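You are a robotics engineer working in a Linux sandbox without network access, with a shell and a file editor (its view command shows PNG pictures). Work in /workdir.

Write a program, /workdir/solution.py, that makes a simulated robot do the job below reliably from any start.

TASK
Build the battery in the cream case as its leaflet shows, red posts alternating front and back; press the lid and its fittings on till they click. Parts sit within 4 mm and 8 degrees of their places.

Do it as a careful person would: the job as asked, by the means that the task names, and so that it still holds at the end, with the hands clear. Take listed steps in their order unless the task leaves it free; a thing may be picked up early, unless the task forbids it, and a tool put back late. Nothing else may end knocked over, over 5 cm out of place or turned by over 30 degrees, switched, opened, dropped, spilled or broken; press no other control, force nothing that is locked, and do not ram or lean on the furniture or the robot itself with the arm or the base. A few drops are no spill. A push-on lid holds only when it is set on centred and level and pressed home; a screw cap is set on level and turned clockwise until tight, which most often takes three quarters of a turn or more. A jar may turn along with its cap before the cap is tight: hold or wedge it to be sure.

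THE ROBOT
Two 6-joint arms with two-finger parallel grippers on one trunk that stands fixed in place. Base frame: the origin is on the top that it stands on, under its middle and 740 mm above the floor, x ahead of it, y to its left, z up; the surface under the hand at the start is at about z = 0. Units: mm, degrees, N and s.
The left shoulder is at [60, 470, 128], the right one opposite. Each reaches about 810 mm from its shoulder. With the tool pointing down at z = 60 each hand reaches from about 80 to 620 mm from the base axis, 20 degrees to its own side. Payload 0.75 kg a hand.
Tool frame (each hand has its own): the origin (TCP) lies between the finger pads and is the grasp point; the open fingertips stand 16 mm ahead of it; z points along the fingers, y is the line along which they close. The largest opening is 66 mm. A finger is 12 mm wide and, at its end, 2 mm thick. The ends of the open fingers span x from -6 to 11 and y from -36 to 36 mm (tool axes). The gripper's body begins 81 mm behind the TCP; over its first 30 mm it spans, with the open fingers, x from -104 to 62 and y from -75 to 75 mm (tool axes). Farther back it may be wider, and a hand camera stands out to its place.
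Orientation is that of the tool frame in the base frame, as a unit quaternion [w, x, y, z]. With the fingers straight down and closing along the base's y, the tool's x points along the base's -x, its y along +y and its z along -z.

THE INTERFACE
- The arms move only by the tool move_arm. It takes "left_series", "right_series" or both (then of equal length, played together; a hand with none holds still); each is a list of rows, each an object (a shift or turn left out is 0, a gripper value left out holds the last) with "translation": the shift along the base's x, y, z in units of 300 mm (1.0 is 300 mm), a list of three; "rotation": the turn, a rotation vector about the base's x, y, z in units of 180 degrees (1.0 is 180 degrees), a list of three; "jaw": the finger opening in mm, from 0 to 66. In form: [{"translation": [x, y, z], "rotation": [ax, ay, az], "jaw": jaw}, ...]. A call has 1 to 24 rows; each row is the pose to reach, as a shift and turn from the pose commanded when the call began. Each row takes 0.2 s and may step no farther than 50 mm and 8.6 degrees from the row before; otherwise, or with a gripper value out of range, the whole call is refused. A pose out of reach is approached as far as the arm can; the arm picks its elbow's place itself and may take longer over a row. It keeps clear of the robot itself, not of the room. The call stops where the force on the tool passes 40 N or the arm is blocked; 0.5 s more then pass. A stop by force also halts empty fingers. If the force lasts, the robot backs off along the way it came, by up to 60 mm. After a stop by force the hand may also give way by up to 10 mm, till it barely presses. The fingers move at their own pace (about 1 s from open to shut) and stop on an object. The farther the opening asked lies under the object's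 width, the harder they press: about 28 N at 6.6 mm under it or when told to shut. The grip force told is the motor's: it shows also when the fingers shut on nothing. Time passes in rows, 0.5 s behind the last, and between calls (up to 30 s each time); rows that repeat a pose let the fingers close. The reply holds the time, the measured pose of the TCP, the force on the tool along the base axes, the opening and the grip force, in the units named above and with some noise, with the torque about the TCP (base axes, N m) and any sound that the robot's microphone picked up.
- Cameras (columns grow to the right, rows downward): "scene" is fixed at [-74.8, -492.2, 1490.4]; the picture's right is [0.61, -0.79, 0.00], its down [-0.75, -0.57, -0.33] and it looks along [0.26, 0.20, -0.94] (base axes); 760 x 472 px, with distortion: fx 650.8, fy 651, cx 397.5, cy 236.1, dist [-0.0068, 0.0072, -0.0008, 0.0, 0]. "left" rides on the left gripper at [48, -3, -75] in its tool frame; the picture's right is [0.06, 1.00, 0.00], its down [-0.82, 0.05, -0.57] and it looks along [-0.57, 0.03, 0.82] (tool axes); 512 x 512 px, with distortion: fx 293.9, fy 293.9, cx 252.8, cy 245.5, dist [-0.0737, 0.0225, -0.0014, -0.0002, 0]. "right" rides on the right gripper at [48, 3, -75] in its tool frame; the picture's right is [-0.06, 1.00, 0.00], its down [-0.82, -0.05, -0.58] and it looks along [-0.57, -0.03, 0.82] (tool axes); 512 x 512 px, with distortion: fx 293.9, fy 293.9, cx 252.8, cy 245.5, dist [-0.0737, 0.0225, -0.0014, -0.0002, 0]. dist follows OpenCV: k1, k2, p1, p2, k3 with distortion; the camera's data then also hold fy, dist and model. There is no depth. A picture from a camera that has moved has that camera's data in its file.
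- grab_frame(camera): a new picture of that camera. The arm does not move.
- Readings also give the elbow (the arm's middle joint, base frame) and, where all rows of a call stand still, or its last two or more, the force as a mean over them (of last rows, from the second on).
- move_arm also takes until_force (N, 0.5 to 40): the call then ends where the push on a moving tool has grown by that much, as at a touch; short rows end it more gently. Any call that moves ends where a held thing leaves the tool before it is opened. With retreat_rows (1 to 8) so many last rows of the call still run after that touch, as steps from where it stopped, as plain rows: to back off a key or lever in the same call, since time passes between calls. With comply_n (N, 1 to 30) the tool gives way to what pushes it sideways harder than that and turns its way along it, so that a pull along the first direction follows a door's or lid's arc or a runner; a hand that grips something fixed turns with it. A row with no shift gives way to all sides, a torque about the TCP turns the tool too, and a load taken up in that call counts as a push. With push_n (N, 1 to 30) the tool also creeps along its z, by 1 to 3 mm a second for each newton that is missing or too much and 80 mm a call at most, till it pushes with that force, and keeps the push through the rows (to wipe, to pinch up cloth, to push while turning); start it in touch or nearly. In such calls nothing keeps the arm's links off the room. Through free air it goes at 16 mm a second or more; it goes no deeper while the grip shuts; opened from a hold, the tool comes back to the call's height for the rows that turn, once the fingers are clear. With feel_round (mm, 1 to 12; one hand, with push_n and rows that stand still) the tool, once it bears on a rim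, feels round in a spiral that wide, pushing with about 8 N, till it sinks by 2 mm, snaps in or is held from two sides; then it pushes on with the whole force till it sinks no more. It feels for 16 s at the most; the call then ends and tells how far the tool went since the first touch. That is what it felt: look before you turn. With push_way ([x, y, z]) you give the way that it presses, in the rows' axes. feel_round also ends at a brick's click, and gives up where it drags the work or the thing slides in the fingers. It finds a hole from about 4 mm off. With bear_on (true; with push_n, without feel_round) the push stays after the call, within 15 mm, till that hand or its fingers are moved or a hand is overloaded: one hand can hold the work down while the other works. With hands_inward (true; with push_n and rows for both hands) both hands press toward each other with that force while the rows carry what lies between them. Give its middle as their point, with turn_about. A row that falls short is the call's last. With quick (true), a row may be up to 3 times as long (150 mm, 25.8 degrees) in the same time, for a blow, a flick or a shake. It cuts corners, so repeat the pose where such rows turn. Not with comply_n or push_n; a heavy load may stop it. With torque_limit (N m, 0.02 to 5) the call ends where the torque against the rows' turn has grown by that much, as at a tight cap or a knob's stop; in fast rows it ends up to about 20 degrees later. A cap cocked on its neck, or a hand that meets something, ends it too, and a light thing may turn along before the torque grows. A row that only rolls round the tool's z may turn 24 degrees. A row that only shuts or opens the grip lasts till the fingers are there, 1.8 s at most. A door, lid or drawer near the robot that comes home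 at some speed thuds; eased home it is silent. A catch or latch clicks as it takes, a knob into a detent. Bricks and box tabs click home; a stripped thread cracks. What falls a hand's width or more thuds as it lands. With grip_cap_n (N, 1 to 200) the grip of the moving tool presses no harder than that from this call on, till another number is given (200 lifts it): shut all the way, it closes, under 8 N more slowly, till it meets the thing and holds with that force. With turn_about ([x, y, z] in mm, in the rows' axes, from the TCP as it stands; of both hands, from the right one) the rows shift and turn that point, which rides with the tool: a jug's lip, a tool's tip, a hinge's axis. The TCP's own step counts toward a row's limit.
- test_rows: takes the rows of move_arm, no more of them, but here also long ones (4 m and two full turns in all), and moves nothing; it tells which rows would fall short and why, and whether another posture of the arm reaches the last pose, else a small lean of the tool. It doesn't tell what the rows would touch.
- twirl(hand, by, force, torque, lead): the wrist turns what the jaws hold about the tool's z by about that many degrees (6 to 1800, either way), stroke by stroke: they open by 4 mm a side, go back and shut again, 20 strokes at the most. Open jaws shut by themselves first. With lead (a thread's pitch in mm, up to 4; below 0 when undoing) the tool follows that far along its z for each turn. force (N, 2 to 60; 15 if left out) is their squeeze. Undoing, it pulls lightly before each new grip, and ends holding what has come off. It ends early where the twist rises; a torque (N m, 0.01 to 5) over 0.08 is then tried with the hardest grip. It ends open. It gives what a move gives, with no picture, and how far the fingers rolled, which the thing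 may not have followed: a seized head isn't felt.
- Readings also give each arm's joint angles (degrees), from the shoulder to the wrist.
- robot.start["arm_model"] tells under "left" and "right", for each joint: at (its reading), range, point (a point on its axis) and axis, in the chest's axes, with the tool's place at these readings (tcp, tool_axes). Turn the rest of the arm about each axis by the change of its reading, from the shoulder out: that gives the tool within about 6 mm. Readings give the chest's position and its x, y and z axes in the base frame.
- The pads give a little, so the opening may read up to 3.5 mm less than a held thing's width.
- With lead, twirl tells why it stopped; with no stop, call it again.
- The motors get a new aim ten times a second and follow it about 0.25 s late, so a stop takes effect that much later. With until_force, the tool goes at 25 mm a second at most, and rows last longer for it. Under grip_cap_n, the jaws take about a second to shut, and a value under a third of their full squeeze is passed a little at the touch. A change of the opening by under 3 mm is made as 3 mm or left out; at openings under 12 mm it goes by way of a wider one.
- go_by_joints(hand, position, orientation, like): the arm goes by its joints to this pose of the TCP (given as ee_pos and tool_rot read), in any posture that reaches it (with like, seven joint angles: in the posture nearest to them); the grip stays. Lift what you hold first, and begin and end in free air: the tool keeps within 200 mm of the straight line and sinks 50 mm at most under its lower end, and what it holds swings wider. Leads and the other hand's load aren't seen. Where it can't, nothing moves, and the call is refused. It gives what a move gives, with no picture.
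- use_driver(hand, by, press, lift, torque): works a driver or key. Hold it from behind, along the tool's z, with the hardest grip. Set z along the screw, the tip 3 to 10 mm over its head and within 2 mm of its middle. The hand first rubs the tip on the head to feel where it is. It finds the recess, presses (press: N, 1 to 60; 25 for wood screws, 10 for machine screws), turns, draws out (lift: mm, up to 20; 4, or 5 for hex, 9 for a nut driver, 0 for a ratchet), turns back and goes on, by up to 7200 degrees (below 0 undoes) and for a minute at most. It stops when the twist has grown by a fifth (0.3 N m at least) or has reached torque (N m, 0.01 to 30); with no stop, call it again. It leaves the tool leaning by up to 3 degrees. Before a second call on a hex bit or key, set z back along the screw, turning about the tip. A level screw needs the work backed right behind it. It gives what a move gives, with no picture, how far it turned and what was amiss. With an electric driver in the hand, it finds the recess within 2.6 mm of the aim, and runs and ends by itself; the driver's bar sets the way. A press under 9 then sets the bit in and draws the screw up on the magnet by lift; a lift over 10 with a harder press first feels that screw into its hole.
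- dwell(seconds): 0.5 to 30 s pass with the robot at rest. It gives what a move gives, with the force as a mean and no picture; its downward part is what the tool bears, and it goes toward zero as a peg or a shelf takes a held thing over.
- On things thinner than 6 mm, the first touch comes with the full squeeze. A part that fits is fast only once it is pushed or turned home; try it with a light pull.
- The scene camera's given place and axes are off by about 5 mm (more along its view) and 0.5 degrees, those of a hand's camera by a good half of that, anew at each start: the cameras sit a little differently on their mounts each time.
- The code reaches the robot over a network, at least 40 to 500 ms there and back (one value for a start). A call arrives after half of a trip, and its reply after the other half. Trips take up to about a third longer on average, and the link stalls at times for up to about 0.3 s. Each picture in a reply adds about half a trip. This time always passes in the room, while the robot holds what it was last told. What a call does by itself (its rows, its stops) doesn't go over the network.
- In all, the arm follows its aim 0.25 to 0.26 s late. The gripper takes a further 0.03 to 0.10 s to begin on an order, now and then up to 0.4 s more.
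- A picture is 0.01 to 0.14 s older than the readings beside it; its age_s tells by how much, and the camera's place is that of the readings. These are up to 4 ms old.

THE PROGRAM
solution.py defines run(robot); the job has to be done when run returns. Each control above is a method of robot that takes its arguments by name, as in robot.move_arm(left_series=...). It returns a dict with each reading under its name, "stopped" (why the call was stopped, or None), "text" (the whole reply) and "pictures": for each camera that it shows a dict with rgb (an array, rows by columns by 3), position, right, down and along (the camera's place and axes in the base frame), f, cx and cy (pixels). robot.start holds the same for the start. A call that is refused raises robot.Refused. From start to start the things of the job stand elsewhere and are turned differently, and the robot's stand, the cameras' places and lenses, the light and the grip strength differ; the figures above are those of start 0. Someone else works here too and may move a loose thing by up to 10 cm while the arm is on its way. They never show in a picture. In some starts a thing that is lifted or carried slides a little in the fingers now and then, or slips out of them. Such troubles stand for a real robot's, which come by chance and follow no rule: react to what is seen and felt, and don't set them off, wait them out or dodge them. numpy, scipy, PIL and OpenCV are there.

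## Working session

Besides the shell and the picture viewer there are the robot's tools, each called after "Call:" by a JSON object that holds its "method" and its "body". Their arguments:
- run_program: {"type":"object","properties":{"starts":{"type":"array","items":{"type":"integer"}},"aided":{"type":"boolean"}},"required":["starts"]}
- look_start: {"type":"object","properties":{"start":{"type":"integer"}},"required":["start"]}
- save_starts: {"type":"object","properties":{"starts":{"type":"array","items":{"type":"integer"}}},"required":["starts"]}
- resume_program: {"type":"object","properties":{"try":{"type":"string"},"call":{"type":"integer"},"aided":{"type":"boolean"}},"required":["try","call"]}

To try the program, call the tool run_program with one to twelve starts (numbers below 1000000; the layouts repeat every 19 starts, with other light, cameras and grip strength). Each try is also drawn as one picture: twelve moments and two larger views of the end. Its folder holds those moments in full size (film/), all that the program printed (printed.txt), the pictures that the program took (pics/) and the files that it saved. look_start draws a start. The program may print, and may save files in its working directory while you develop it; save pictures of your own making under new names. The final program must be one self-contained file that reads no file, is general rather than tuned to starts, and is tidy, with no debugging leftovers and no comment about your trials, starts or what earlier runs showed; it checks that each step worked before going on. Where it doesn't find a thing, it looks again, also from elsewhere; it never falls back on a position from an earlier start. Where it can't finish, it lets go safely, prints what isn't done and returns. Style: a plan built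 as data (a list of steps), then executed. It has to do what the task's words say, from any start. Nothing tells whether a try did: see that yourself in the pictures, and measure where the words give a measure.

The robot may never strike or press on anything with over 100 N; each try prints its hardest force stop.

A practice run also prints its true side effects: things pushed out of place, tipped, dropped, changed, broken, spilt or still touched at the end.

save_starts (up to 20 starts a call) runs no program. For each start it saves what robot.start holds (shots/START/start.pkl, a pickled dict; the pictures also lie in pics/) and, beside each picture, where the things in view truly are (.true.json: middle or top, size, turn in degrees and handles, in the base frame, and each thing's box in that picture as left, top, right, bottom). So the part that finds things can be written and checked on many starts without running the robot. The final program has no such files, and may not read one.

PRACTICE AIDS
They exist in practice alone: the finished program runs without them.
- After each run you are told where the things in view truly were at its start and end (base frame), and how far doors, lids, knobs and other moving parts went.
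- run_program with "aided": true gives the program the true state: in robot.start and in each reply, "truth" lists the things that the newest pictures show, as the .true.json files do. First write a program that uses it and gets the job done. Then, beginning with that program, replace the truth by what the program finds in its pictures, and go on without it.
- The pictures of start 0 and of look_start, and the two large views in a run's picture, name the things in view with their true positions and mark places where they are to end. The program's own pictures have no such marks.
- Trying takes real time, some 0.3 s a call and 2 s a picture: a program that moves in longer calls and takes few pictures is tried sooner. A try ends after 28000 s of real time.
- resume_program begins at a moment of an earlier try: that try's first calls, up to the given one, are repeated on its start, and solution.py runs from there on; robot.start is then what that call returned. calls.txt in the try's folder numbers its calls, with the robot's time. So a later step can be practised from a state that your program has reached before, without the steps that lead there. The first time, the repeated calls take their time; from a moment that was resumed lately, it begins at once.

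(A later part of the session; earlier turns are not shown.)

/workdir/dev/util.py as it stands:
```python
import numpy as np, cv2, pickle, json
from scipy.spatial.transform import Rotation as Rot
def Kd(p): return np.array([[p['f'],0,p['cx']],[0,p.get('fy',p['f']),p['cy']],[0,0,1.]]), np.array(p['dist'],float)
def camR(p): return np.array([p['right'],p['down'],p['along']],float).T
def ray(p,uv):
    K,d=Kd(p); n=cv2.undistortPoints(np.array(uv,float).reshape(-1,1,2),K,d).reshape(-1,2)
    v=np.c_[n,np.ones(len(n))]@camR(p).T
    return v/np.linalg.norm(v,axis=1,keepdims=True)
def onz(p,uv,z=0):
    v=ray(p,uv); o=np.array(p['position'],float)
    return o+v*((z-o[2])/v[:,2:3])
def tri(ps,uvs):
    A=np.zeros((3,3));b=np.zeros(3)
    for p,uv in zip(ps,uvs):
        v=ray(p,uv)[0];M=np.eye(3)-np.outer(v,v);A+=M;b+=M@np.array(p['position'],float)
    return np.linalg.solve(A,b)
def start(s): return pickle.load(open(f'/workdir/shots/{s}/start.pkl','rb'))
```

Call:
{"method": "run_program", "body": {"starts": [14], "aided": true}}

```text
start 14: the program ran to its end; ended at 12 s after 19 calls; force stops 0; side effects: none; picture: runs/003_start14/film.png
truly, at the start (base frame, mm): empty battery case middle [257.0, -99.0, 46.0], turned -93.0 degrees; plate pack middle [282.0, 201.0, 60.0], turned -88.0 degrees; plate pack middle [172.0, 82.0, 52.0], turned 95.0 degrees; plate pack middle [101.0, -72.0, 52.0], turned 121.0 degrees; plate pack middle [159.0, 272.0, 52.0], turned 175.0 degrees; plate pack middle [124.0, 172.0, 52.0], turned 166.0 degrees; plate pack middle [434.0, 11.0, 52.0], turned -86.0 degrees; cell link middle [363.0, -438.0, 5.0], turned -72.0 degrees; cell link middle [439.0, -251.0, 5.0], turned -56.0 degrees; cell link middle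 [248.0, -454.0, 5.0], turned -48.0 degrees; cell link middle [455.0, -393.0, 5.0], turned -134.0 degrees; cell link middle [370.0, -286.0, 5.0], turned -88.0 degrees; terminal pillar middle [352.0, -104.0, 20.0], turned -125.0 degrees; terminal pillar middle [221.0, -393.0, 20.0], turned -169.0 degrees; blue battery lid middle [433.0, -110.0, 20.0], turned -90.0 degrees; yellow vent strip middle [106.0, -174.0, 10.0], turned 163.0 degrees
truly, at the end (base frame, mm): empty battery case middle [257.0, -99.0, 46.0], turned -93.0 degrees; plate pack middle [282.0, 201.0, 60.0], turned -88.0 degrees; plate pack middle [172.0, 82.0, 52.0], turned 95.0 degrees; plate pack middle [101.0, -72.0, 52.0], turned 121.0 degrees; plate pack middle [159.0, 272.0, 52.0], turned 175.0 degrees; plate pack middle [124.0, 172.0, 52.0], turned 166.0 degrees; plate pack middle [434.0, 11.0, 52.0], turned -86.0 degrees; cell link middle [363.0, -438.0, 5.0], turned -72.0 degrees; cell link middle [439.0, -251.0, 5.0], turned -56.0 degrees; cell link middle [248.0, -454.0, 5.0], turned -48.0 degrees; cell link middle [455.0, -393.0, 5.0], turned -134.0 degrees; cell link middle [370.0, -286.0, 5.0], turned -88.0 degrees; terminal pillar middle [352.0, -104.0, 20.0], turned -125.0 degrees; terminal pillar middle [221.0, -393.0, 20.0], turned -169.0 degrees; blue battery lid middle [433.0, -110.0, 20.0], turned -90.0 degrees; yellow vent strip middle [106.0, -174.0, 10.0], turned 163.0 degrees
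size': [16.0, 16.0, 40.0], 'yaw': -125.0, 'tilt': 0, 'foot_top_z': [0.0, 40.0]}, {'name': 'terminal pillar', 'centre': [221.0, -393.0, 20.0], 'size': [16.0, 16.0, 40.0], 'yaw': -169.0, 'tilt': 0, 'foot_top_z': [0.0, 40.0]}, {'name': 'blue battery lid', 'centre': [433.0, -110.0, 20.0], 'size': [178.0, 89.0, 39.0], 'yaw': -90.0, 'tilt': 0, 'foot_top_z': [0.0, 39.0]}, {'name': 'yellow vent strip', 'centre': [106.0, -174.0, 10.0], 'size': [78.0, 18.0, 20.0], 'yaw': 163.0, 'tilt': 0, 'foot_top_z': [0.0, 20.0]}], 'pictures': {}}
grab_frame 0.83 ['scene'] None None None None
taken dict_keys(['stopped', 'text', 'taken', 'truth', 'pictures'])
goal [567.4 -13.  267.1]
refused go_by_joints {'hand': 'right', 'position': [567.4136283536853, -13.0, 267.0516610456325], 'orientation': [0.17364817766693033, 0.0, 0.9848077530122081, 0.0]} it found no way there; nothing moved
goal [ 567.4 -113.   267.1]
refused go_by_joints {'hand': 'right', 'position': [567.4136283536853, -113.0, 267.0516610456325], 'orientation': [0.17364817766693033, 0.0, 0.9848077530122081, 0.0]} it found no way there; nothing moved
goal [ 567.4 -213.   267.1]
go_by_joints 1.27 [] None 4.0 [567.2, -211.5, 258.2] [0.163, -0.002, 0.987, -0.005]
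grab_frame 0.67 ['right'] None None None None
goal [ 567.4 -313.   267.1]
go_by_joints 1.08 [] None 5.6 [571.2, -311.4, 248.1] [0.154, 0.001, 0.988, -0.009]
grab_frame 0.69 ['right'] None None None None
goal [ 529.  -313.   187.1]
go_by_joints 0.95 [] None 7.0 [530.2, -313.3, 171.1] [0.155, 0.0, 0.988, -0.007]
grab_frame 0.9 ['right'] None None None None
goal [ 529.  -213.   187.1]
go_by_joints 0.76 [] None 8.3 [525.4, -211.7, 178.0] [0.162, -0.004, 0.987, -0.004]
grab_frame 0.63 ['right'] None None None None
goal [ 529.  -113.   187.1]
go_by_joints 1.01 [] None 9.8 [527.1, -112.4, 177.4] [0.162, -0.003, 0.987, -0.007]
grab_frame 0.58 ['right'] None None None None
goal [529.  -13.  187.1]
refused go_by_joints {'hand': 'right', 'position': [529.0136283536852, -13.0, 187.0516610456325], 'orientation': [0.17364817766693033, 0.0, 0.9848077530122081, 0.0]} it found no way there; nothing moved
goal [500.8 -63.  142.7]
refused go_by_joints {'hand': 'right', 'position': [500.79650427717024, -63.0, 142.67776191880228], 'orientation': [0.04361938736533599, 0.0, 0.9990482215818577, 0.0]} it found no way there; nothing moved
goal [ 500.8 -273.   142.7]
go_by_joints 1.04 [] None 11.6 [500.8, -273.3, 126.9] [0.03, -0.001, 1.0, -0.009]
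grab_frame 0.6 ['right'] None None None None
```

```bash
cd /workdir/runs/003_start14; ls . pics film; cut -c1-1500 printed.txt | head -60; cat calls.txt | cut -c1-200
```

```text
.:
calls.txt
film
film.png
log.pkl
pics
printed.txt
solution.py

film:
00_0s.png
01_0s.png
02_2s.png
03_2s.png
04_2s.png
05_2s.png
06_7s.png
07_7s.png
08_7s.png
09_7s.png
10_12s.png
11_12s.png

pics:
000_left.json
000_left.png
000_right.json
000_right.png
000_scene.json
000_scene.png
003_scene.json
003_scene.png
007_right.json
007_right.png
009_right.json
009_right.png
012_right.json
012_right.png
014_right.json
014_right.png
016_right.json
016_right.png
020_right.json
020_right.png
/workdir/runs/003_start14 ['.link', 'solution.py', 'printed.txt', 'pics'] True 3.13.15 (main, Aug  5 2026, 12:25:43) [GCC 15.3.0] 2
['Refused', 'start']
move_arm 1.17 [] None 1.8 [286.1, -304.1, 351.0] [-0.008, -0.002, 1.0, -0.003]
time: 1.8
left_ee_pos: [286.7, 313.0, 320.3]
left_tool_rot: [-0.004, 0.0, 1.0, 0.004]
left_wrist_force: [5.8, -4.0, 4.3]
left_moment: [-0.06, -0.16, 0.04]
left_width: 66.0
left_gripper_force: 0.0
left_joint angles: [34.7, -13.0, 0.0, 86.3, -0.1, 107.4, 34.6]
left_elbow: [52.1, 474.9, 433.9]
right_ee_pos: [286.1, -304.1, 351.0]
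right_tool_rot: [-0.008, -0.002, 1.0, -0.003]
right_wrist_force: [-1.3, -0.8, -1.9]
right_moment: [0.08, -0.22, -0.01]
right_width: 66.0
right_gripper_force: 0.0
right_joint angles: [36.1, -9.9, 0.0, 76.9, 0.3, 113.8, 36.0]
right_elbow: [66.0, -465.7, 433.9]
left joints allow a turn about the tool's z of: [210.0, -140.0]
chest position: [-0.1, 0.2, 128.0]
chest axes: [[1.0, 0.0, 0.0], [0.0, 1.0, 0.0], [0.0, 0.0, 1.0]]
test_rows 0.15 [] None None None None
{'stopped': None, 'text': 'right hand would fall short: row 2 (row 2: joint 5 at its end (1 is at the shoulder); short by 349.0 mm and 0.0 degrees; no clear posture reaches the last pose from here)', 'right hand would fall short': 'row 2 (row 2: joint 5 at its end (1 is at the shoulder); short by 349.0 mm and 0.0 degrees; no clear posture reaches the last pose from here)', 'truth': [{'name': 'empty battery case', 'centre': [257.0, -99.0, 46.0], 'size': [171.0, 82.0, 92.0], 'yaw': -93.0, 'tilt': 0, 'foot_top_z': [0.0, 92.0]}, {'name': 'plate pack', 'centre': [282.0, 201.0, 60.0], 'size': [23.0, 74.0, 104.0], 'yaw': -88.0, 'tilt': 0, 'foot_top_z': [8.0, 112.0]}, {'name': 'plate pack', 'centre': [172.0, 82.0, 52.0], 'size': [23.0, 74.0, 104.0], 'yaw': 95.0, 'tilt': 0, 'foot_top_z': [0.0, 104.0]}, {'name': 'plate pack', 'centre': [101.0, -72.0, 52.0], 'size': [23.0, 74.0, 104.0], 'yaw': 121.0, 'tilt': 0, 'foot_top_z': [0.0, 104.0]}, {'name': 'plate pack', 'centre': [159.0, 272.0, 52.0], 'size': [23.0, 74.0, 104.0], 'yaw': 175.0, 'tilt': 0, 'foot_top_z': [0.0, 104.0]}, {'name': 'plate pack', 'centre': [124.0, 172.0, 52.0], 'size': [23.0, 74.0, 104.0], 'yaw': 166.0, 'tilt': 0, 'foot_top_z': [0.0, 104.0]}, {'name': 'plate pack', 'centre': [434.0, 11.0, 52.0], 'size': [23.0, 74.0, 104.0], 'yaw': -86.0, 'tilt': 0, 'foot_top_z':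 [0.0, 104.0]}, {'name': 'cell link', 'centre': [363.0, -438.0, 5.0], 'size': [46.0, 17.0, 10.0], 'yaw': -72.0, 'tilt': 0, 'foot_top_z': [0.0, 10.0]}, {'name': 
grab_frame 0.83 ['scene'] None None None None
taken dict_keys(['stopped', 'text', 'taken', 'truth', 'pictures'])
goal [567.4 -13.  267.1]
refused go_by_joints {'hand': 'right', 'position': [567.4136283536853, -13.0, 267.0516610456325], 'orientation': [0.17364817766693033, 0.0, 0.9848077530122081, 0.0]} it found no way there; nothing moved
goal [ 567.4 -113.   267.1]
refused go_by_joints {'hand': 'right', 'position': [567.4136283536853, -113.0, 267.0516610456325], 'orientation': [0.17364817766693033, 0.0, 0.9848077530122081, 0.0]} it found no way there; nothing moved
goal [ 567.4 -213.   267.1]
go_by_joints 1.27 [] None 4.0 [567.2, -211.5, 258.2] [0.163, -0.002, 0.987, -0.005]
grab_frame 0.67 ['right'] None None None None
goal [ 567.4 -313.   267.1]
go_by_joints 1.08 [] None 5.6 [571.2, -311.4, 248.1] [0.154, 0.001, 0.988, -0.009]
grab_frame 0.69 ['right'] None None None None
goal [ 529.  -313.   187.1]
go_by_joints 0.95 [] None 7.0 [530.2, -313.3, 171.1] [0.155, 0.0, 0.988, -0.007]
grab_frame 0.9 ['right'] None None None None
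goal [ 529.  -213.   187.1]
go_by_joints 0.76 [] None 8.3 [525.4, -211.7, 178.0] [0.162, -0.004, 0.987, -0.004]
grab_frame 0.63 ['right'] None None None None
goal [ 529.  -113.   187.1]
go_by_joints 1.01 [] None 9.8 [527.1, -112.4, 177.4] [0.162, -0.003, 0.987, -0.007]
grab_frame 0.58 ['right'] None None None None
goal [529.  -13.  187.1]
refused go_by_joints {'hand': 'right', 'position': [529.0136283536852, -13.0, 187.0516610456325], 'orientation': [0.17364817766693033, 0.0, 0.9848077530122081, 0.0]} it found no way there; nothing moved
goal [500.8 -63.  142.7]
refused go_by_joints {'hand': 'right', 'position': [500.79650427717024, -63.0, 142.67776191880228], 'orientation': [0.04361938736533599, 0.0, 0.9990482215818577, 0.0]} it found no way there; nothing moved
goal [ 500.8 -273.   142.7]
go_by_joints 1.04 [] None 11.6 [500.8, -273.3, 126.9] [0.03, -0.001, 1.0, -0.009]
grab_frame 0.6 ['right'] None None None None
1 1.8 s move_arm
2 1.9 s test_rows
3 1.9 s grab_frame
4 4.0 s go_by_joints
5 4.1 s grab_frame
6 5.6 s go_by_joints
7 5.6 s grab_frame
8 7.0 s go_by_joints
9 7.2 s grab_frame
10 8.3 s go_by_joints
11 8.3 s grab_frame
12 9.8 s go_by_joints
13 9.8 s grab_frame
14 11.6 s go_by_joints
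15 11.6 s grab_frame
```

View /workdir/runs/003_start14/film.png

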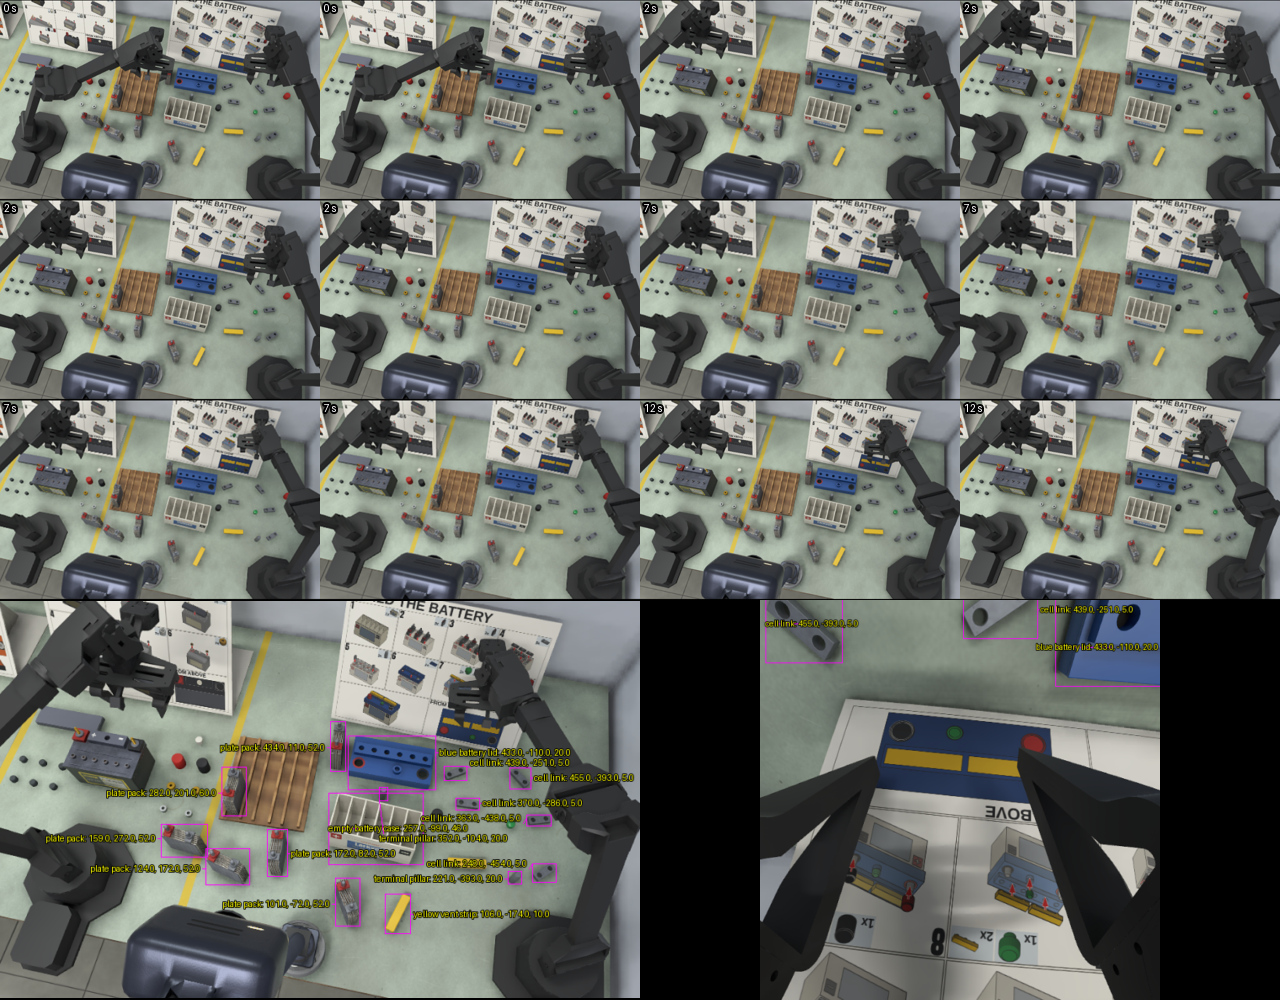

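```bash
cd /workdir/runs/003_start14/pics; python3 -c "
from PIL import Image
fs=['007','009','016','014']
W=Image.new('RGB',(1800,1800))
for i,f in enumerate(fs):
    W.paste(Image.open(f+'_right.png').rotate(180).resize((900,900),Image.LANCZOS),((i%2)*900,(i//2)*900))
W.save('/tmp/a.png')
"
```

```text
(no output)
```

View /tmp/a.png

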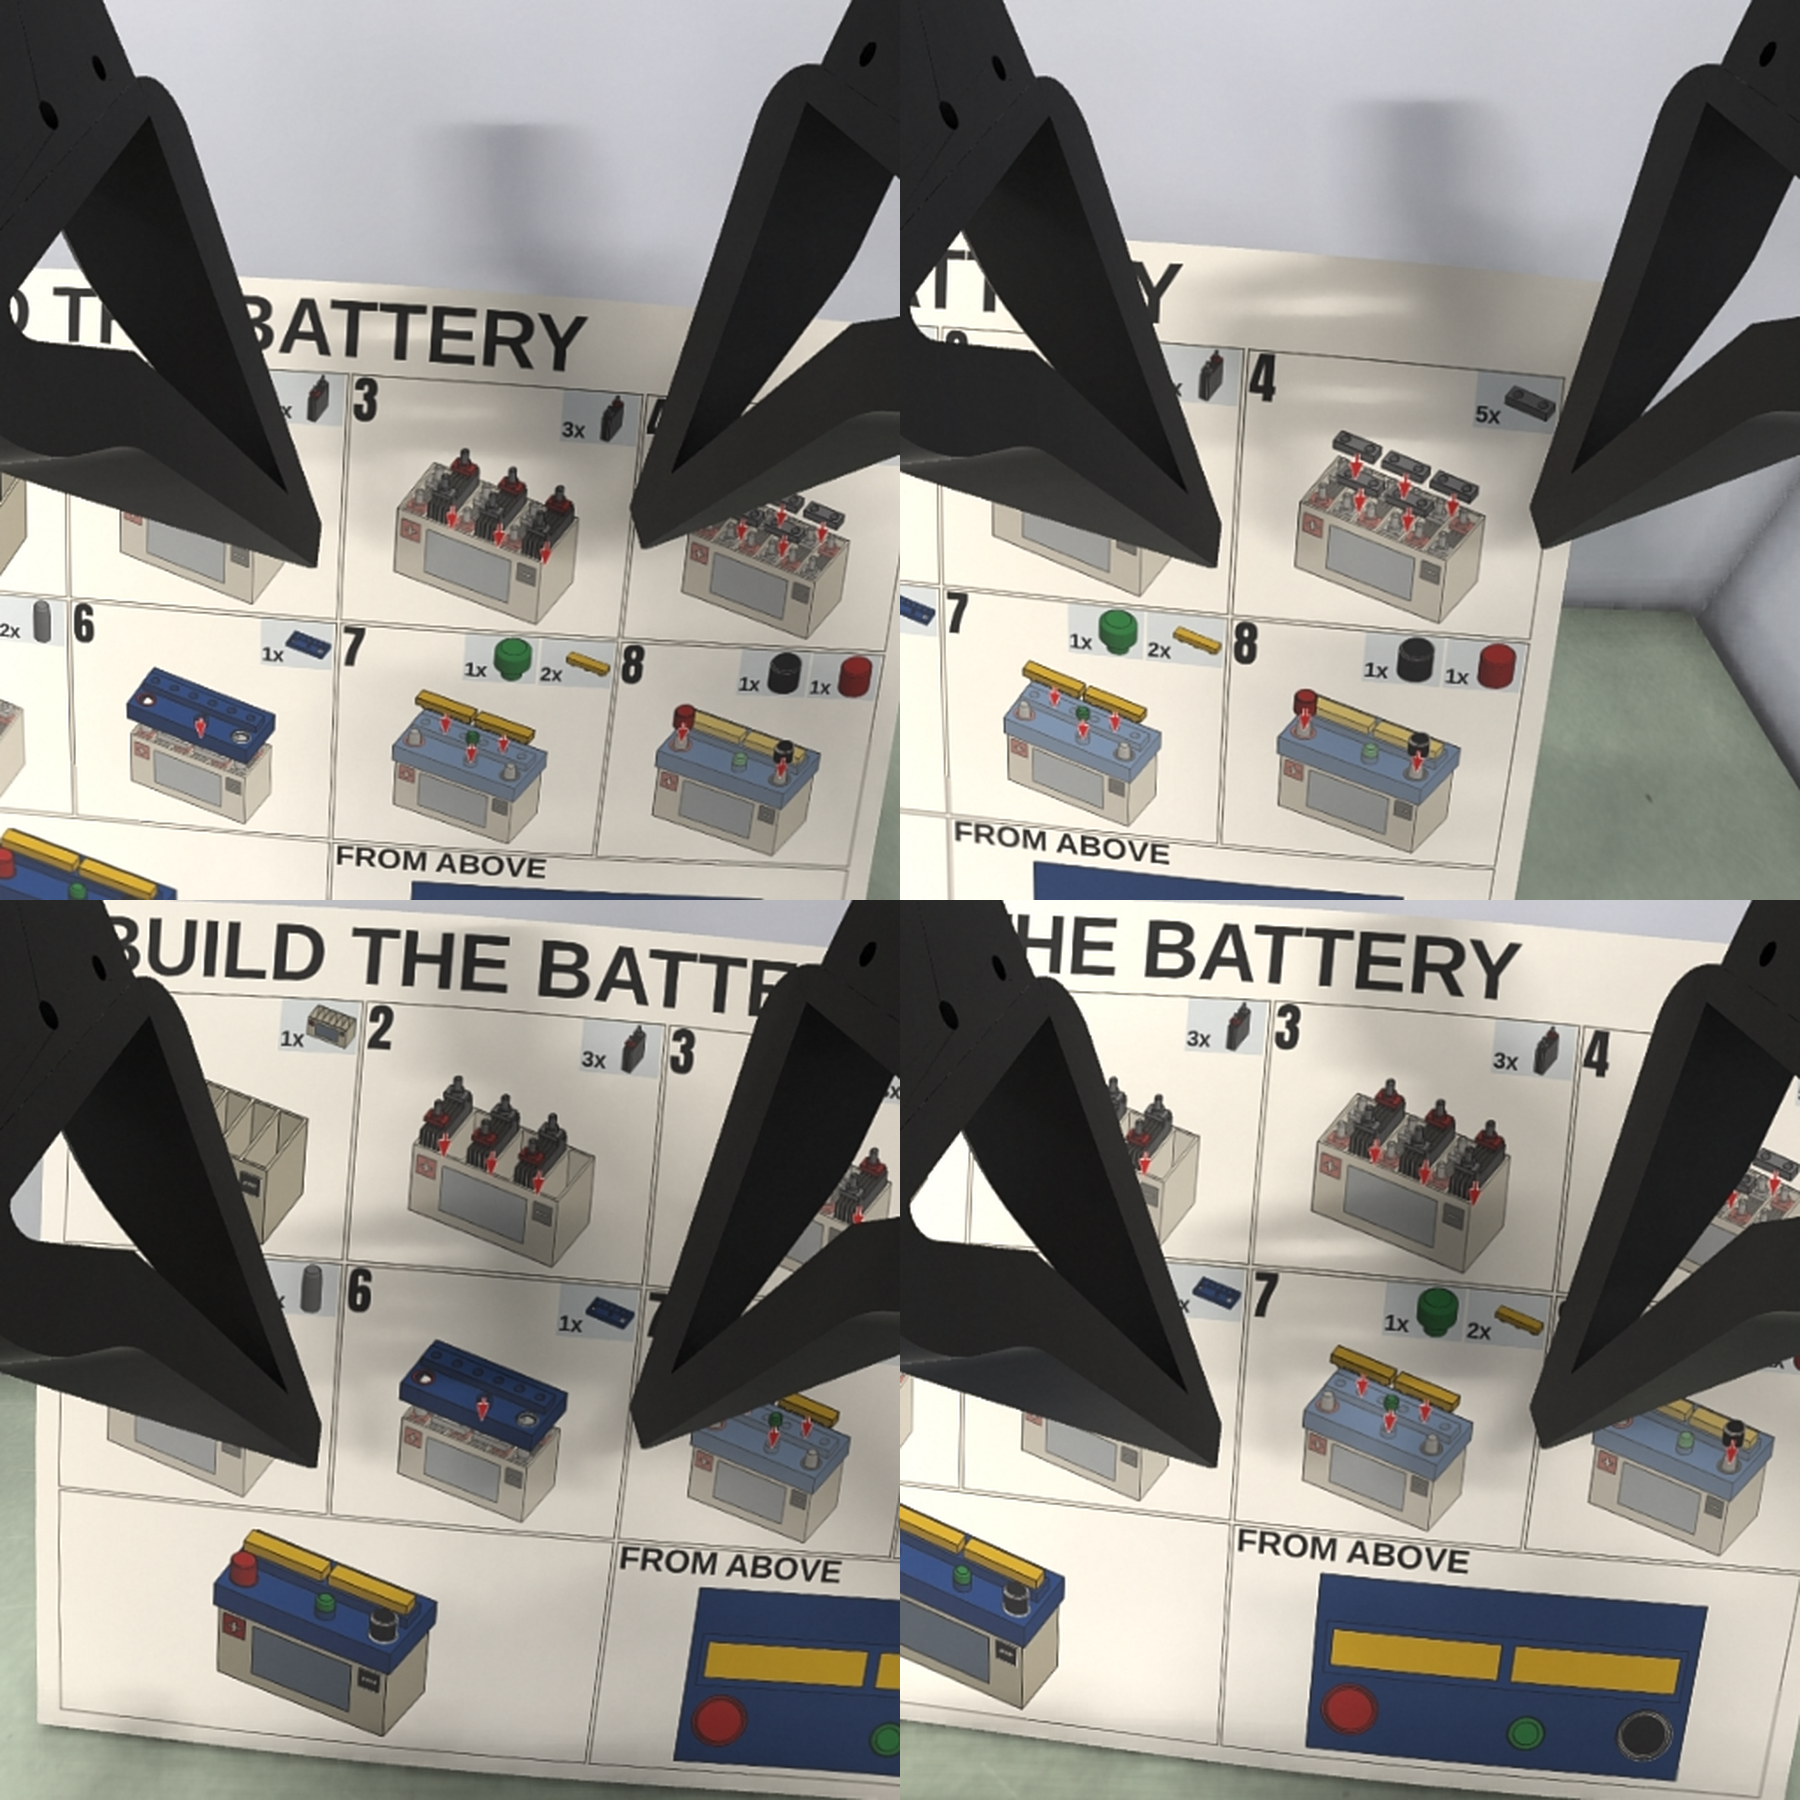

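```bash
cd /workdir/dev; cat > t1.py <<'EOF'
from util import *
np.set_printoptions(precision=2,suppress=True,linewidth=150)
def zero(m):
    T=np.eye(4); 
    P=np.array(m['point']);A=np.array(m['axis']);at=np.array(m['at'])
    pts=[];axs=[]
    for i in range(7):
        if i==2: continue
        p=T[:3,:3]@P[i]+T[:3,3]; a=T[:3,:3]@A[i]
        pts.append(p);axs.append(a)
        R=Rot.from_rotvec(-np.radians(at[i])*A[i]/np.linalg.norm(A[i])).as_matrix()
        E=np.eye(4);E[:3,:3]=R;E[:3,3]=P[i]-R@P[i]
        T=T@E
    tool=np.eye(4);tool[:3,:3]=np.array(m['tool_axes']).T;tool[:3,3]=m['tcp']
    return np.array(pts),np.array(axs),T@tool
for s in (0,5,14):
  st=start(s)
  for h in ('left','right'):
    p,a,T=zero(st['arm_model'][h]); print(s,h); print(np.c_[p,a]); print(T)
EOF
python3 t1.py; python3 -c "
import pickle
L=pickle.load(open('/workdir/runs/003_start14/log.pkl','rb'))
print(L[3][2]['text']); print(L[4][2]['text'],L[4][2]['taken'], {k:v for k,v in L[4][2]['pictures']['right'].items() if k!='rgb'})
for t in L[-1][2]['truth']: print(t)
"
```

```text
0 left
[[ 60.   470.   -48.     0.     0.    -1.  ]
 [ 60.   470.     0.     0.     1.     0.  ]
 [119.52 469.98 300.     0.     1.     0.  ]
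 [119.48 470.   500.02  -0.    -0.    -1.  ]
 [119.51 470.02 600.08   0.     1.    -0.  ]
 [119.57 470.   704.79  -0.     0.    -1.  ]]
[[  1.     0.    -0.   119.5 ]
 [ -0.     1.    -0.   469.97]
 [  0.    -0.     1.   799.81]
 [  0.     0.     0.     1.  ]]
0 right
[[  60.   -470.    -48.      0.      0.      1.  ]
 [  60.   -470.      0.     -0.      1.      0.  ]
 [ 119.52 -470.01  300.09   -0.      1.     -0.  ]
 [ 119.63 -470.05  500.11    0.      0.      1.  ]
 [ 119.63 -470.    600.14    0.      1.     -0.  ]
 [ 119.63 -469.99  704.85    0.      0.      1.  ]]
[[   1.     -0.     -0.    119.63]
 [   0.      1.      0.   -469.97]
 [   0.     -0.      1.    799.86]
 [   0.      0.      0.      1.  ]]
5 left
[[ 60.   470.   -48.     0.     0.    -1.  ]
 [ 60.   470.     0.    -0.     1.     0.  ]
 [119.61 470.   299.99  -0.     1.    -0.  ]
 [119.62 469.98 499.93   0.     0.    -1.  ]
 [119.58 470.02 599.95  -0.     1.     0.  ]
 [119.59 469.99 704.66   0.     0.    -1.  ]]
[[  1.     0.    -0.   119.44]
 [ -0.     1.    -0.   470.  ]
 [  0.     0.     1.   799.67]
 [  0.     0.     0.     1.  ]]
5 right
[[  60.   -470.    -48.      0.      0.      1.  ]
 [  60.   -470.      0.      0.      1.      0.  ]
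 [ 119.59 -469.99  300.03    0.      1.      0.  ]
 [ 119.63 -470.04  499.95    0.     -0.      1.  ]
 [ 119.6  -470.04  599.98    0.      1.     -0.  ]
 [ 119.59 -469.96  704.69   -0.      0.      1.  ]]
[[   1.     -0.     -0.    119.54]
 [   0.      1.      0.   -469.95]
 [   0.     -0.      1.    799.7 ]
 [   0.      0.      0.      1.  ]]
14 left
[[ 60.   470.   -48.     0.     0.    -1.  ]
 [ 60.   470.     0.     0.     1.     0.  ]
 [119.48 469.98 300.03   0.     1.     0.  ]
 [119.46 469.98 500.07   0.    -0.    -1.  ]
 [119.49 469.94 600.06   0.     1.     0.  ]
 [119.5  470.03 704.77  -0.     0.    -1.  ]]
[[  1.     0.    -0.   119.41]
 [ -0.     1.    -0.   470.02]
 [  0.     0.     1.   799.79]
 [  0.     0.     0.     1.  ]]
14 right
[[  60.   -470.    -48.      0.      0.      1.  ]
 [  60.   -470.      0.     -0.      1.      0.  ]
 [ 119.58 -470.02  300.03   -0.      1.      0.  ]
 [ 119.53 -470.    500.04   -0.      0.      1.  ]
 [ 119.59 -469.97  599.97   -0.      1.     -0.  ]
 [ 119.59 -469.94  704.68    0.      0.      1.  ]]
[[   1.     -0.     -0.    119.44]
 [   0.      1.      0.   -469.98]
 [   0.     -0.      1.    799.69]
 [   0.      0.      0.      1.  ]]
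time: 4.0
left_ee_pos: [286.3, 313.2, 320.0]
left_tool_rot: [-0.005, 0.001, 1.0, 0.004]
left_wrist_force: [5.4, -3.4, 3.8]
left_moment: [-0.03, -0.22, 0.05]
left_width: 66.0
left_gripper_force: 0.1
left_joint angles: [34.7, -13.0, 0.0, 86.4, 0.0, 107.4, 34.5]
left_elbow: [52.1, 474.9, 433.9]
right_ee_pos: [567.2, -211.5, 258.2]
right_tool_rot: [0.163, -0.002, 0.987, -0.005]
right_wrist_force: [-7.1, -4.7, -4.0]
right_moment: [0.17, -0.14, 0.04]
right_width: 66.0
right_gripper_force: 0.0
right_joint angles: [30.4, 44.1, 0.0, 17.0, -10.0, 102.8, 26.6]
right_elbow: [277.0, -343.2, 302.0]
chest position: [-0.1, 0.2, 128.0]
chest axes: [[1.0, 0.0, 0.0], [0.0, 1.0, 0.0], [0.0, 0.0, 1.0]]
taken  {'position': array([ 497.6, -208.2,  313.4]), 'right': array([0.0573, 0.9983, 0.0102]), 'down': array([ 0.5884, -0.0421,  0.8074]), 'along': array([ 0.8065, -0.0404, -0.5899]), 'f': 293.9, 'cx': 252.8, 'cy': 245.5, 'fy': 293.9, 'dist': array([-0.0737,  0.0225, -0.0014, -0.0002,  0.    ]), 'model': 'radial', 'age_s': 0.033}
{'name': 'empty battery case', 'centre': [257.0, -99.0, 46.0], 'size': [171.0, 82.0, 92.0], 'yaw': -93.0, 'tilt': 0, 'foot_top_z': [0.0, 92.0]}
{'name': 'plate pack', 'centre': [282.0, 201.0, 60.0], 'size': [23.0, 74.0, 104.0], 'yaw': -88.0, 'tilt': 0, 'foot_top_z': [8.0, 112.0]}
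{'name': 'plate pack', 'centre': [172.0, 82.0, 52.0], 'size': [23.0, 74.0, 104.0], 'yaw': 95.0, 'tilt': 0, 'foot_top_z': [0.0, 104.0]}
{'name': 'plate pack', 'centre': [101.0, -72.0, 52.0], 'size': [23.0, 74.0, 104.0], 'yaw': 121.0, 'tilt': 0, 'foot_top_z': [0.0, 104.0]}
{'name': 'plate pack', 'centre': [159.0, 272.0, 52.0], 'size': [23.0, 74.0, 104.0], 'yaw': 175.0, 'tilt': 0, 'foot_top_z': [0.0, 104.0]}
{'name': 'plate pack', 'centre': [124.0, 172.0, 52.0], 'size': [23.0, 74.0, 104.0], 'yaw': 166.0, 'tilt': 0, 'foot_top_z': [0.0, 104.0]}
{'name': 'plate pack', 'centre': [434.0, 11.0, 52.0], 'size': [23.0, 74.0, 104.0], 'yaw': -86.0, 'tilt': 0, 'foot_top_z': [0.0, 104.0]}
{'name': 'cell link', 'centre': [363.0, -438.0, 5.0], 'size': [46.0, 17.0, 10.0], 'yaw': -72.0, 'tilt': 0, 'foot_top_z': [0.0, 10.0]}
{'name': 'cell link', 'centre': [439.0, -251.0, 5.0], 'size': [46.0, 17.0, 10.0], 'yaw': -56.0, 'tilt': 0, 'foot_top_z': [0.0, 10.0]}
{'name': 'cell link', 'centre': [248.0, -454.0, 5.0], 'size': [46.0, 17.0, 10.0], 'yaw': -48.0, 'tilt': 0, 'foot_top_z': [0.0, 10.0]}
{'name': 'cell link', 'centre': [455.0, -393.0, 5.0], 'size': [46.0, 17.0, 10.0], 'yaw': -134.0, 'tilt': 0, 'foot_top_z': [0.0, 10.0]}
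{'name': 'cell link', 'centre': [370.0, -286.0, 5.0], 'size': [46.0, 17.0, 10.0], 'yaw': -88.0, 'tilt': 0, 'foot_top_z': [0.0, 10.0]}
{'name': 'terminal pillar', 'centre': [352.0, -104.0, 20.0], 'size': [16.0, 16.0, 40.0], 'yaw': -125.0, 'tilt': 0, 'foot_top_z': [0.0, 40.0]}
{'name': 'terminal pillar', 'centre': [221.0, -393.0, 20.0], 'size': [16.0, 16.0, 40.0], 'yaw': -169.0, 'tilt': 0, 'foot_top_z': [0.0, 40.0]}
{'name': 'blue battery lid', 'centre': [433.0, -110.0, 20.0], 'size': [178.0, 89.0, 39.0], 'yaw': -90.0, 'tilt': 0, 'foot_top_z': [0.0, 39.0]}
{'name': 'yellow vent strip', 'centre': [106.0, -174.0, 10.0], 'size': [78.0, 18.0, 20.0], 'yaw': 163.0, 'tilt': 0, 'foot_top_z': [0.0, 20.0]}
```

```bash
cd /workdir; cat > dev/kin.py <<'EOF'
import numpy as np
from scipy.spatial.transform import Rotation as Rot
def rx(a): c,s=np.cos(a),np.sin(a); return np.array([[1,0,0],[0,c,-s],[0,s,c]])
def ry(a): c,s=np.cos(a),np.sin(a); return np.array([[c,0,s],[0,1,0],[-s,0,c]])
def rz(a): c,s=np.cos(a),np.sin(a); return np.array([[c,-s,0],[s,c,0],[0,0,1]])
def pose(R=None,p=(0,0,0)):
    T=np.eye(4); T[:3,3]=p
    if R is not None: T[:3,:3]=R
    return T
DOWN=np.diag([-1.,1,-1])
SH={'left':np.array([60,470,128.]),'right':np.array([60,-470,128.])}
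SG={'left':np.array([-1,1,1,-1,1,-1]),'right':np.ones(6)}
LO=np.radians([-175,-104,2,-175,-105,-175]);HI=np.radians([175,70,178,175,126,175])
def qof(r,h): return np.radians(np.delete(r[h+'_joint angles'],2))*SG[h]
def Tof(r,h):
    q=r[h+'_tool_rot']; return pose(Rot.from_quat([q[1],q[2],q[3],q[0]]).as_matrix(),r[h+'_ee_pos'])
def fk(h,q):
    R=rz(q[0])@ry(q[1]); p=SH[h]+R@[59.55,0,300]
    R=R@ry(q[2]); p=p+R@[0,0,300]
    R=R@rz(q[3])@ry(q[4])@rz(q[5])
    return pose(R,p+R@[0,0,199.75])
def ik(h,T):
    w=T[:3,3]-199.75*T[:3,2]-SH[h]
    q0=np.arctan2(w[1],w[0]); r=np.hypot(w[0],w[1]); d=np.hypot(r,w[2])
    a=np.hypot(59.55,300); b=300; off=np.arctan2(59.55,300)
    c=(d*d-a*a-b*b)/(2*a*b)
    if abs(c)>1: return None
    e=np.arccos(c)
    q1=np.arctan2(r,w[2])-np.arctan2(b*np.sin(e),a+b*np.cos(e))-off; q2=e+off
    M=(rz(q0)@ry(q1+q2)).T@T[:3,:3]
    q=np.array([q0,q1,q2,np.arctan2(M[1,2],M[0,2]),np.arccos(np.clip(M[2,2],-1,1)),np.arctan2(M[2,1],-M[2,0])])
    return q
def quat(R):
    q=Rot.from_matrix(R).as_quat(); return [float(q[3]),float(q[0]),float(q[1]),float(q[2])]
def ori(yaw=0,pitch=0):
    return rz(np.radians(yaw))@ry(-np.radians(pitch))@DOWN
EOF
cat > dev/rec.py <<'EOF'
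import pickle,time,numpy as np
from kin import *
class Rec:
    def __init__(s,robot,verbose=True):
        s.r=robot; s.start=robot.start; s.Refused=robot.Refused; s.f=open('log.pkl','wb'); s.n=0; s.last=robot.start; s.v=verbose
        pickle.dump(('start',{},robot.start),s.f); s.f.flush()
    def __getattr__(s,name):
        def f(**kw):
            r=getattr(s.r,name)(**kw); s.n+=1
            if 'time' in r: s.last=r
            pickle.dump((name,kw,r),s.f); s.f.flush()
            return r
        return f
def load(path):
    out=[]
    with open(path,'rb') as f:
        while True:
            try: out.append(pickle.load(f))
            except (EOFError,pickle.UnpicklingError): return out
class Mover:
    def __init__(s,rb,h): s.rb=rb; s.h=h; s.cmd=Tof(rb.start,h)
    def joints(s,T):
        r=s.rb.go_by_joints(hand=s.h,position=[float(v) for v in T[:3,3]],orientation=quat(T[:3,:3])); s.cmd=T.copy(); return r
    def path(s,Ts,jaw=None,**kw):
        rows=[]
        for T in Ts:
            row={'translation':[float(v) for v in (T[:3,3]-s.cmd[:3,3])/300],'rotation':[float(v) for v in Rot.from_matrix(T[:3,:3]@s.cmd[:3,:3].T).as_rotvec()/np.pi]}
            if jaw is not None: row['jaw']=float(jaw)
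            rows.append(row)
        r=s.rb.move_arm(**{s.h+'_series':rows},**kw); s.cmd=Ts[-1].copy(); return r
    def line(s,T,step=45,hold=0,**kw):
        A=s.cmd; rv=Rot.from_matrix(T[:3,:3]@A[:3,:3].T).as_rotvec(); d=T[:3,3]-A[:3,3]
        n=max(1,int(np.ceil(max(np.linalg.norm(d)/step,np.degrees(np.linalg.norm(rv))/8.4))))
        Ts=[pose(Rot.from_rotvec(rv*i/n).as_matrix()@A[:3,:3],A[:3,3]+d*i/n) for i in range(1,n+1)]+[T]*hold
        for i in range(0,len(Ts),24):
            r=s.path(Ts[i:i+24],**kw)
            if r['stopped']: break
        return r
EOF
cat > solution.py <<'EOF'
import sys; sys.path.insert(0,'/workdir/dev')
from rec import *
np.set_printoptions(precision=2,suppress=True,linewidth=170)
def run(robot):
    rb=Rec(robot); L=Mover(rb,'left'); M=Mover(rb,'right')
    L.joints(pose(ori(-20),[300,400,300]))
    def view(target,dist,yaw,pitch,off=22,name=''):
        R=ori(yaw,pitch); a=np.radians(35-off)
        ax=R@np.array([-np.sin(a),0,np.cos(a)])
        T=pose(R,np.array(target)-dist*ax-R@np.array([48,3,-75.]))
        q=ik('right',T)
        if q is None or (q<LO).any() or (q>HI).any() or q[2]<0.4: print('no reach',name,T[:3,3]); return
        up=M.cmd.copy(); up[2,3]=max(190,up[2,3]); M.line(up)
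        up=T.copy(); up[2,3]=max(190,up[2,3])
        try: M.joints(up)
        except robot.Refused as e: print('refused',e); return
        r=M.line(T)
        rb.grab_frame(camera='right')
        print(rb.n,name,yaw,pitch,T[:3,3],r['stopped'],np.degrees(qof(r,'right')-q),fk('right',qof(r,'right'))[:3,3]-r['right_ee_pos'])
    M.joints(pose(ori(0),[280,-300,300]))
    for yaw,pitch in [(0,0),(0,30),(90,0),(90,30),(180,0),(180,15),(-90,0)]:
        view([257,-99,92],175,yaw,pitch,name='case')
    for yaw,pitch in [(31,0),(31,30),(121,0),(121,40),(76,30)]:
        view([101,-72,85],135,yaw,pitch,name='pack')
    for yaw,pitch in [(0,0),(0,15),(90,0),(90,25),(45,15)]:
        view([433,-110,35],185,yaw,pitch,name='lid')
    for yaw,pitch in [(0,0),(100,30)]:
        view([363,-438,5],130,yaw,pitch,name='link')
    for yaw,pitch in [(0,0),(90,30)]:
        view([221,-393,20],140,yaw,pitch,name='pillar')
    for yaw,pitch in [(73,0),(73,40),(163,30)]:
        view([106,-174,10],170,yaw,pitch,name='strip')
    for yaw,pitch in [(0,0),(90,30)]:
        view([345,-385,10],130,yaw,pitch,name='eye')
    for yaw,pitch in [(0,0),(-60,30)]:
        view([455,-505,10],140,yaw,pitch,name='red')
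    M.line(pose(ori(0),[300,-300,200]))
    for w in (50,40,30,20,10,0):
        r=M.line(M.cmd,jaw=w); print(r['right_width'],r['right_gripper_force'],r['time']); rb.grab_frame(camera='right')
    # friction
    base=M.cmd.copy()
    for ax in range(3):
        for d in list(range(0,13,2))+list(range(10,-13,-2))+list(range(-10,1,2)):
            T=base.copy();T[ax,3]+=d
            r=M.line(T); print(ax,d,np.array(r['right_ee_pos'])-base[:3,3],np.degrees(qof(r,'right')-ik('right',T)),r['right_wrist_force'])
EOF
```

```text
(no output)
```

Call:
{"method": "run_program", "body": {"starts": [14]}}

```text
start 14: the program ran to its end; ended at 185 s after 202 calls; force stops 0; side effects: none; picture: runs/004_start14/film.png
truly, at the start (base frame, mm): empty battery case middle [257.0, -99.0, 46.0], turned -93.0 degrees; plate pack middle [282.0, 201.0, 60.0], turned -88.0 degrees; plate pack middle [172.0, 82.0, 52.0], turned 95.0 degrees; plate pack middle [101.0, -72.0, 52.0], turned 121.0 degrees; plate pack middle [159.0, 272.0, 52.0], turned 175.0 degrees; plate pack middle [124.0, 172.0, 52.0], turned 166.0 degrees; plate pack middle [434.0, 11.0, 52.0], turned -86.0 degrees; cell link middle [363.0, -438.0, 5.0], turned -72.0 degrees; cell link middle [439.0, -251.0, 5.0], turned -56.0 degrees; cell link middle [248.0, -454.0, 5.0], turned -48.0 degrees; cell link middle [455.0, -393.0, 5.0], turned -134.0 degrees; cell link middle [370.0, -286.0, 5.0], turned -88.0 degrees; terminal pillar middle [352.0, -104.0, 20.0], turned -125.0 degrees; terminal pillar middle [221.0, -393.0, 20.0], turned -169.0 degrees; blue battery lid middle [433.0, -110.0, 20.0], turned -90.0 degrees; yellow vent strip middle [106.0, -174.0, 10.0], turned 163.0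 degrees
truly, at the end (base frame, mm): empty battery case middle [257.0, -99.0, 46.0], turned -93.0 degrees; plate pack middle [282.0, 201.0, 60.0], turned -88.0 degrees; plate pack middle [172.0, 82.0, 52.0], turned 95.0 degrees; plate pack middle [101.0, -72.0, 52.0], turned 121.0 degrees; plate pack middle [159.0, 272.0, 52.0], turned 175.0 degrees; plate pack middle [124.0, 172.0, 52.0], turned 166.0 degrees; plate pack middle [434.0, 11.0, 52.0], turned -86.0 degrees; cell link middle [363.0, -438.0, 5.0], turned -72.0 degrees; cell link middle [439.0, -251.0, 5.0], turned -56.0 degrees; cell link middle [248.0, -454.0, 5.0], turned -48.0 degrees; cell link middle [370.0, -286.0, 5.0], turned -88.0 degrees; terminal pillar middle [352.0, -104.0, 20.0], turned -125.0 degrees; terminal pillar middle [221.0, -393.0, 20.0], turned -169.0 degrees; blue battery lid middle [433.0, -110.0, 20.0], turned -90.0 degrees; yellow vent strip middle [106.0, -174.0, 10.0], turned 163.0 degrees; yellow vent strip middle [233.0, -296.0, 10.0], turned 98.0 degrees
5 -10.5  -4.9] [ 0.34  1.04 -0.03 -0.2  -0.01  0.34] [6.3, 4.6, 2.0]
1 -10 [  0.  -10.7  -5.3] [ 0.01  0.73  0.27 -0.2  -0.    0.01] [3.4, 3.0, 1.5]
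1 -8 [ -0.3 -10.2  -5.3] [-0.22  0.52  0.47 -0.2   0.   -0.12] [1.9, 1.8, -2.1]
1 -6 [-1.7 -8.2 -5.4] [-0.05  0.31  0.68 -0.2   0.01  0.05] [-0.5, -1.6, -0.6]
1 -4 [-2.6 -6.8 -5.4] [-0.07  0.1   0.89 -0.2   0.02  0.03] [-2.2, -2.9, -1.1]
1 -2 [-2.7 -4.4 -5.7] [ 0.01  0.18  0.9  -0.2   0.02  0.11] [-4.9, -5.1, -2.5]
1 0 [-1.9 -2.7 -4.7] [-0.11  0.17  0.81 -0.2   0.02 -0.01] [-4.7, -4.1, -2.5]
2 0 [-1.8 -2.7 -4.7] [-0.11  0.17  0.81 -0.2   0.02 -0.01] [-5.4, -3.8, -3.5]
2 2 [-2.1 -2.1 -3.8] [-0.01  0.21  0.95 -0.2  -0.16  0.19] [-2.9, -3.1, -3.7]
2 4 [-1.9 -2.3 -2.4] [-0.01  0.25  1.   -0.2  -0.25  0.19] [-3.9, -3.2, -4.4]
2 6 [-2.2 -2.1 -0.6] [-0.01  0.28  1.05 -0.2  -0.23  0.19] [-3.9, -2.6, -3.2]
2 8 [-1.9 -2.1  2. ] [-0.01  0.32  0.9  -0.2  -0.12  0.19] [-2.8, -1.9, -4.9]
2 10 [-2.1 -2.2  2.5] [-0.01  0.35  1.15 -0.2  -0.3   0.19] [-4.4, -2.4, -4.3]
2 12 [-1.5 -1.8  5.1] [-0.01  0.38  1.   -0.2  -0.18  0.19] [-3.6, -2.0, -3.9]
2 10 [-1.5 -1.8  5.2] [-0.01  0.35  0.65 -0.2   0.2   0.19] [-0.6, -1.6, -0.8]
2 8 [-0.8 -1.2  5.2] [-0.01  0.32  0.3  -0.2   0.28  0.19] [1.3, -0.4, 1.6]
2 6 [-0.1 -0.9  4.1] [-0.01  0.28  0.05 -0.2   0.27  0.19] [2.0, 0.9, 3.9]
2 4 [ 0.  -0.7  3.3] [-0.01  0.25 -0.1  -0.2   0.25  0.19] [0.7, 0.5, 3.5]
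2 2 [-0.1 -0.6  0.8] [-0.01  0.21  0.05 -0.2   0.14  0.19] [2.2, 0.9, 3.8]
2 0 [-0.2 -0.8 -1.4] [-0.01  0.17  0.11 -0.2   0.12  0.19] [1.6, -0.2, 4.3]
2 -2 [-0.5 -1.  -3.6] [-0.01  0.12  0.17 -0.2   0.11  0.19] [1.5, 1.2, 3.4]
2 -4 [-0.3 -0.9 -5.9] [-0.01  0.18  0.23 -0.2   0.09  0.19] [1.5, 1.3, 3.8]
2 -6 [-0.2 -0.8 -7.3] [ 0.09  0.13  0.09 -0.2   0.18  0.19] [1.9, 1.2, 3.3]
2 -8 [-0.2 -0.4 -9.1] [ 0.09  0.18 -0.04 -0.2   0.17  0.19] [1.3, -0.4, 3.6]
2 -10 [  0.2  -0.5 -10.6] [ 0.09  0.22 -0.07 -0.2   0.25  0.19] [-0.4, -0.8, 4.2]
2 -12 [ -0.1  -0.7 -12.1] [ 0.09  0.16 -0.1  -0.2   0.44  0.19] [1.4, 0.0, 4.0]
2 -10 [ -0.1  -0.7 -12.1] [ 0.09  0.22  0.23 -0.2   0.05  0.19] [-1.9, -0.5, 0.1]
2 -8 [ -0.6  -1.  -12.1] [ 0.09  0.28  0.56 -0.2  -0.23  0.19] [-0.8, -1.6, -0.9]
2 -6 [ -1.8  -1.5 -11.9] [ 0.09  0.33  0.89 -0.2  -0.22  0.19] [-4.0, -3.0, -4.4]
2 -4 [ -2.   -1.8 -10.7] [ 0.09  0.38  0.93 -0.2  -0.21  0.19] [-2.6, -3.0, -3.9]
2 -2 [-2.1 -1.9 -8.9] [ 0.09  0.42  0.87 -0.2  -0.09  0.19] [-2.8, -1.4, -4.9]
2 0 [-1.5 -1.7 -6.7] [ 0.09  0.47  0.81 -0.2  -0.18  0.19] [-3.3, -2.7, -4.7]
```

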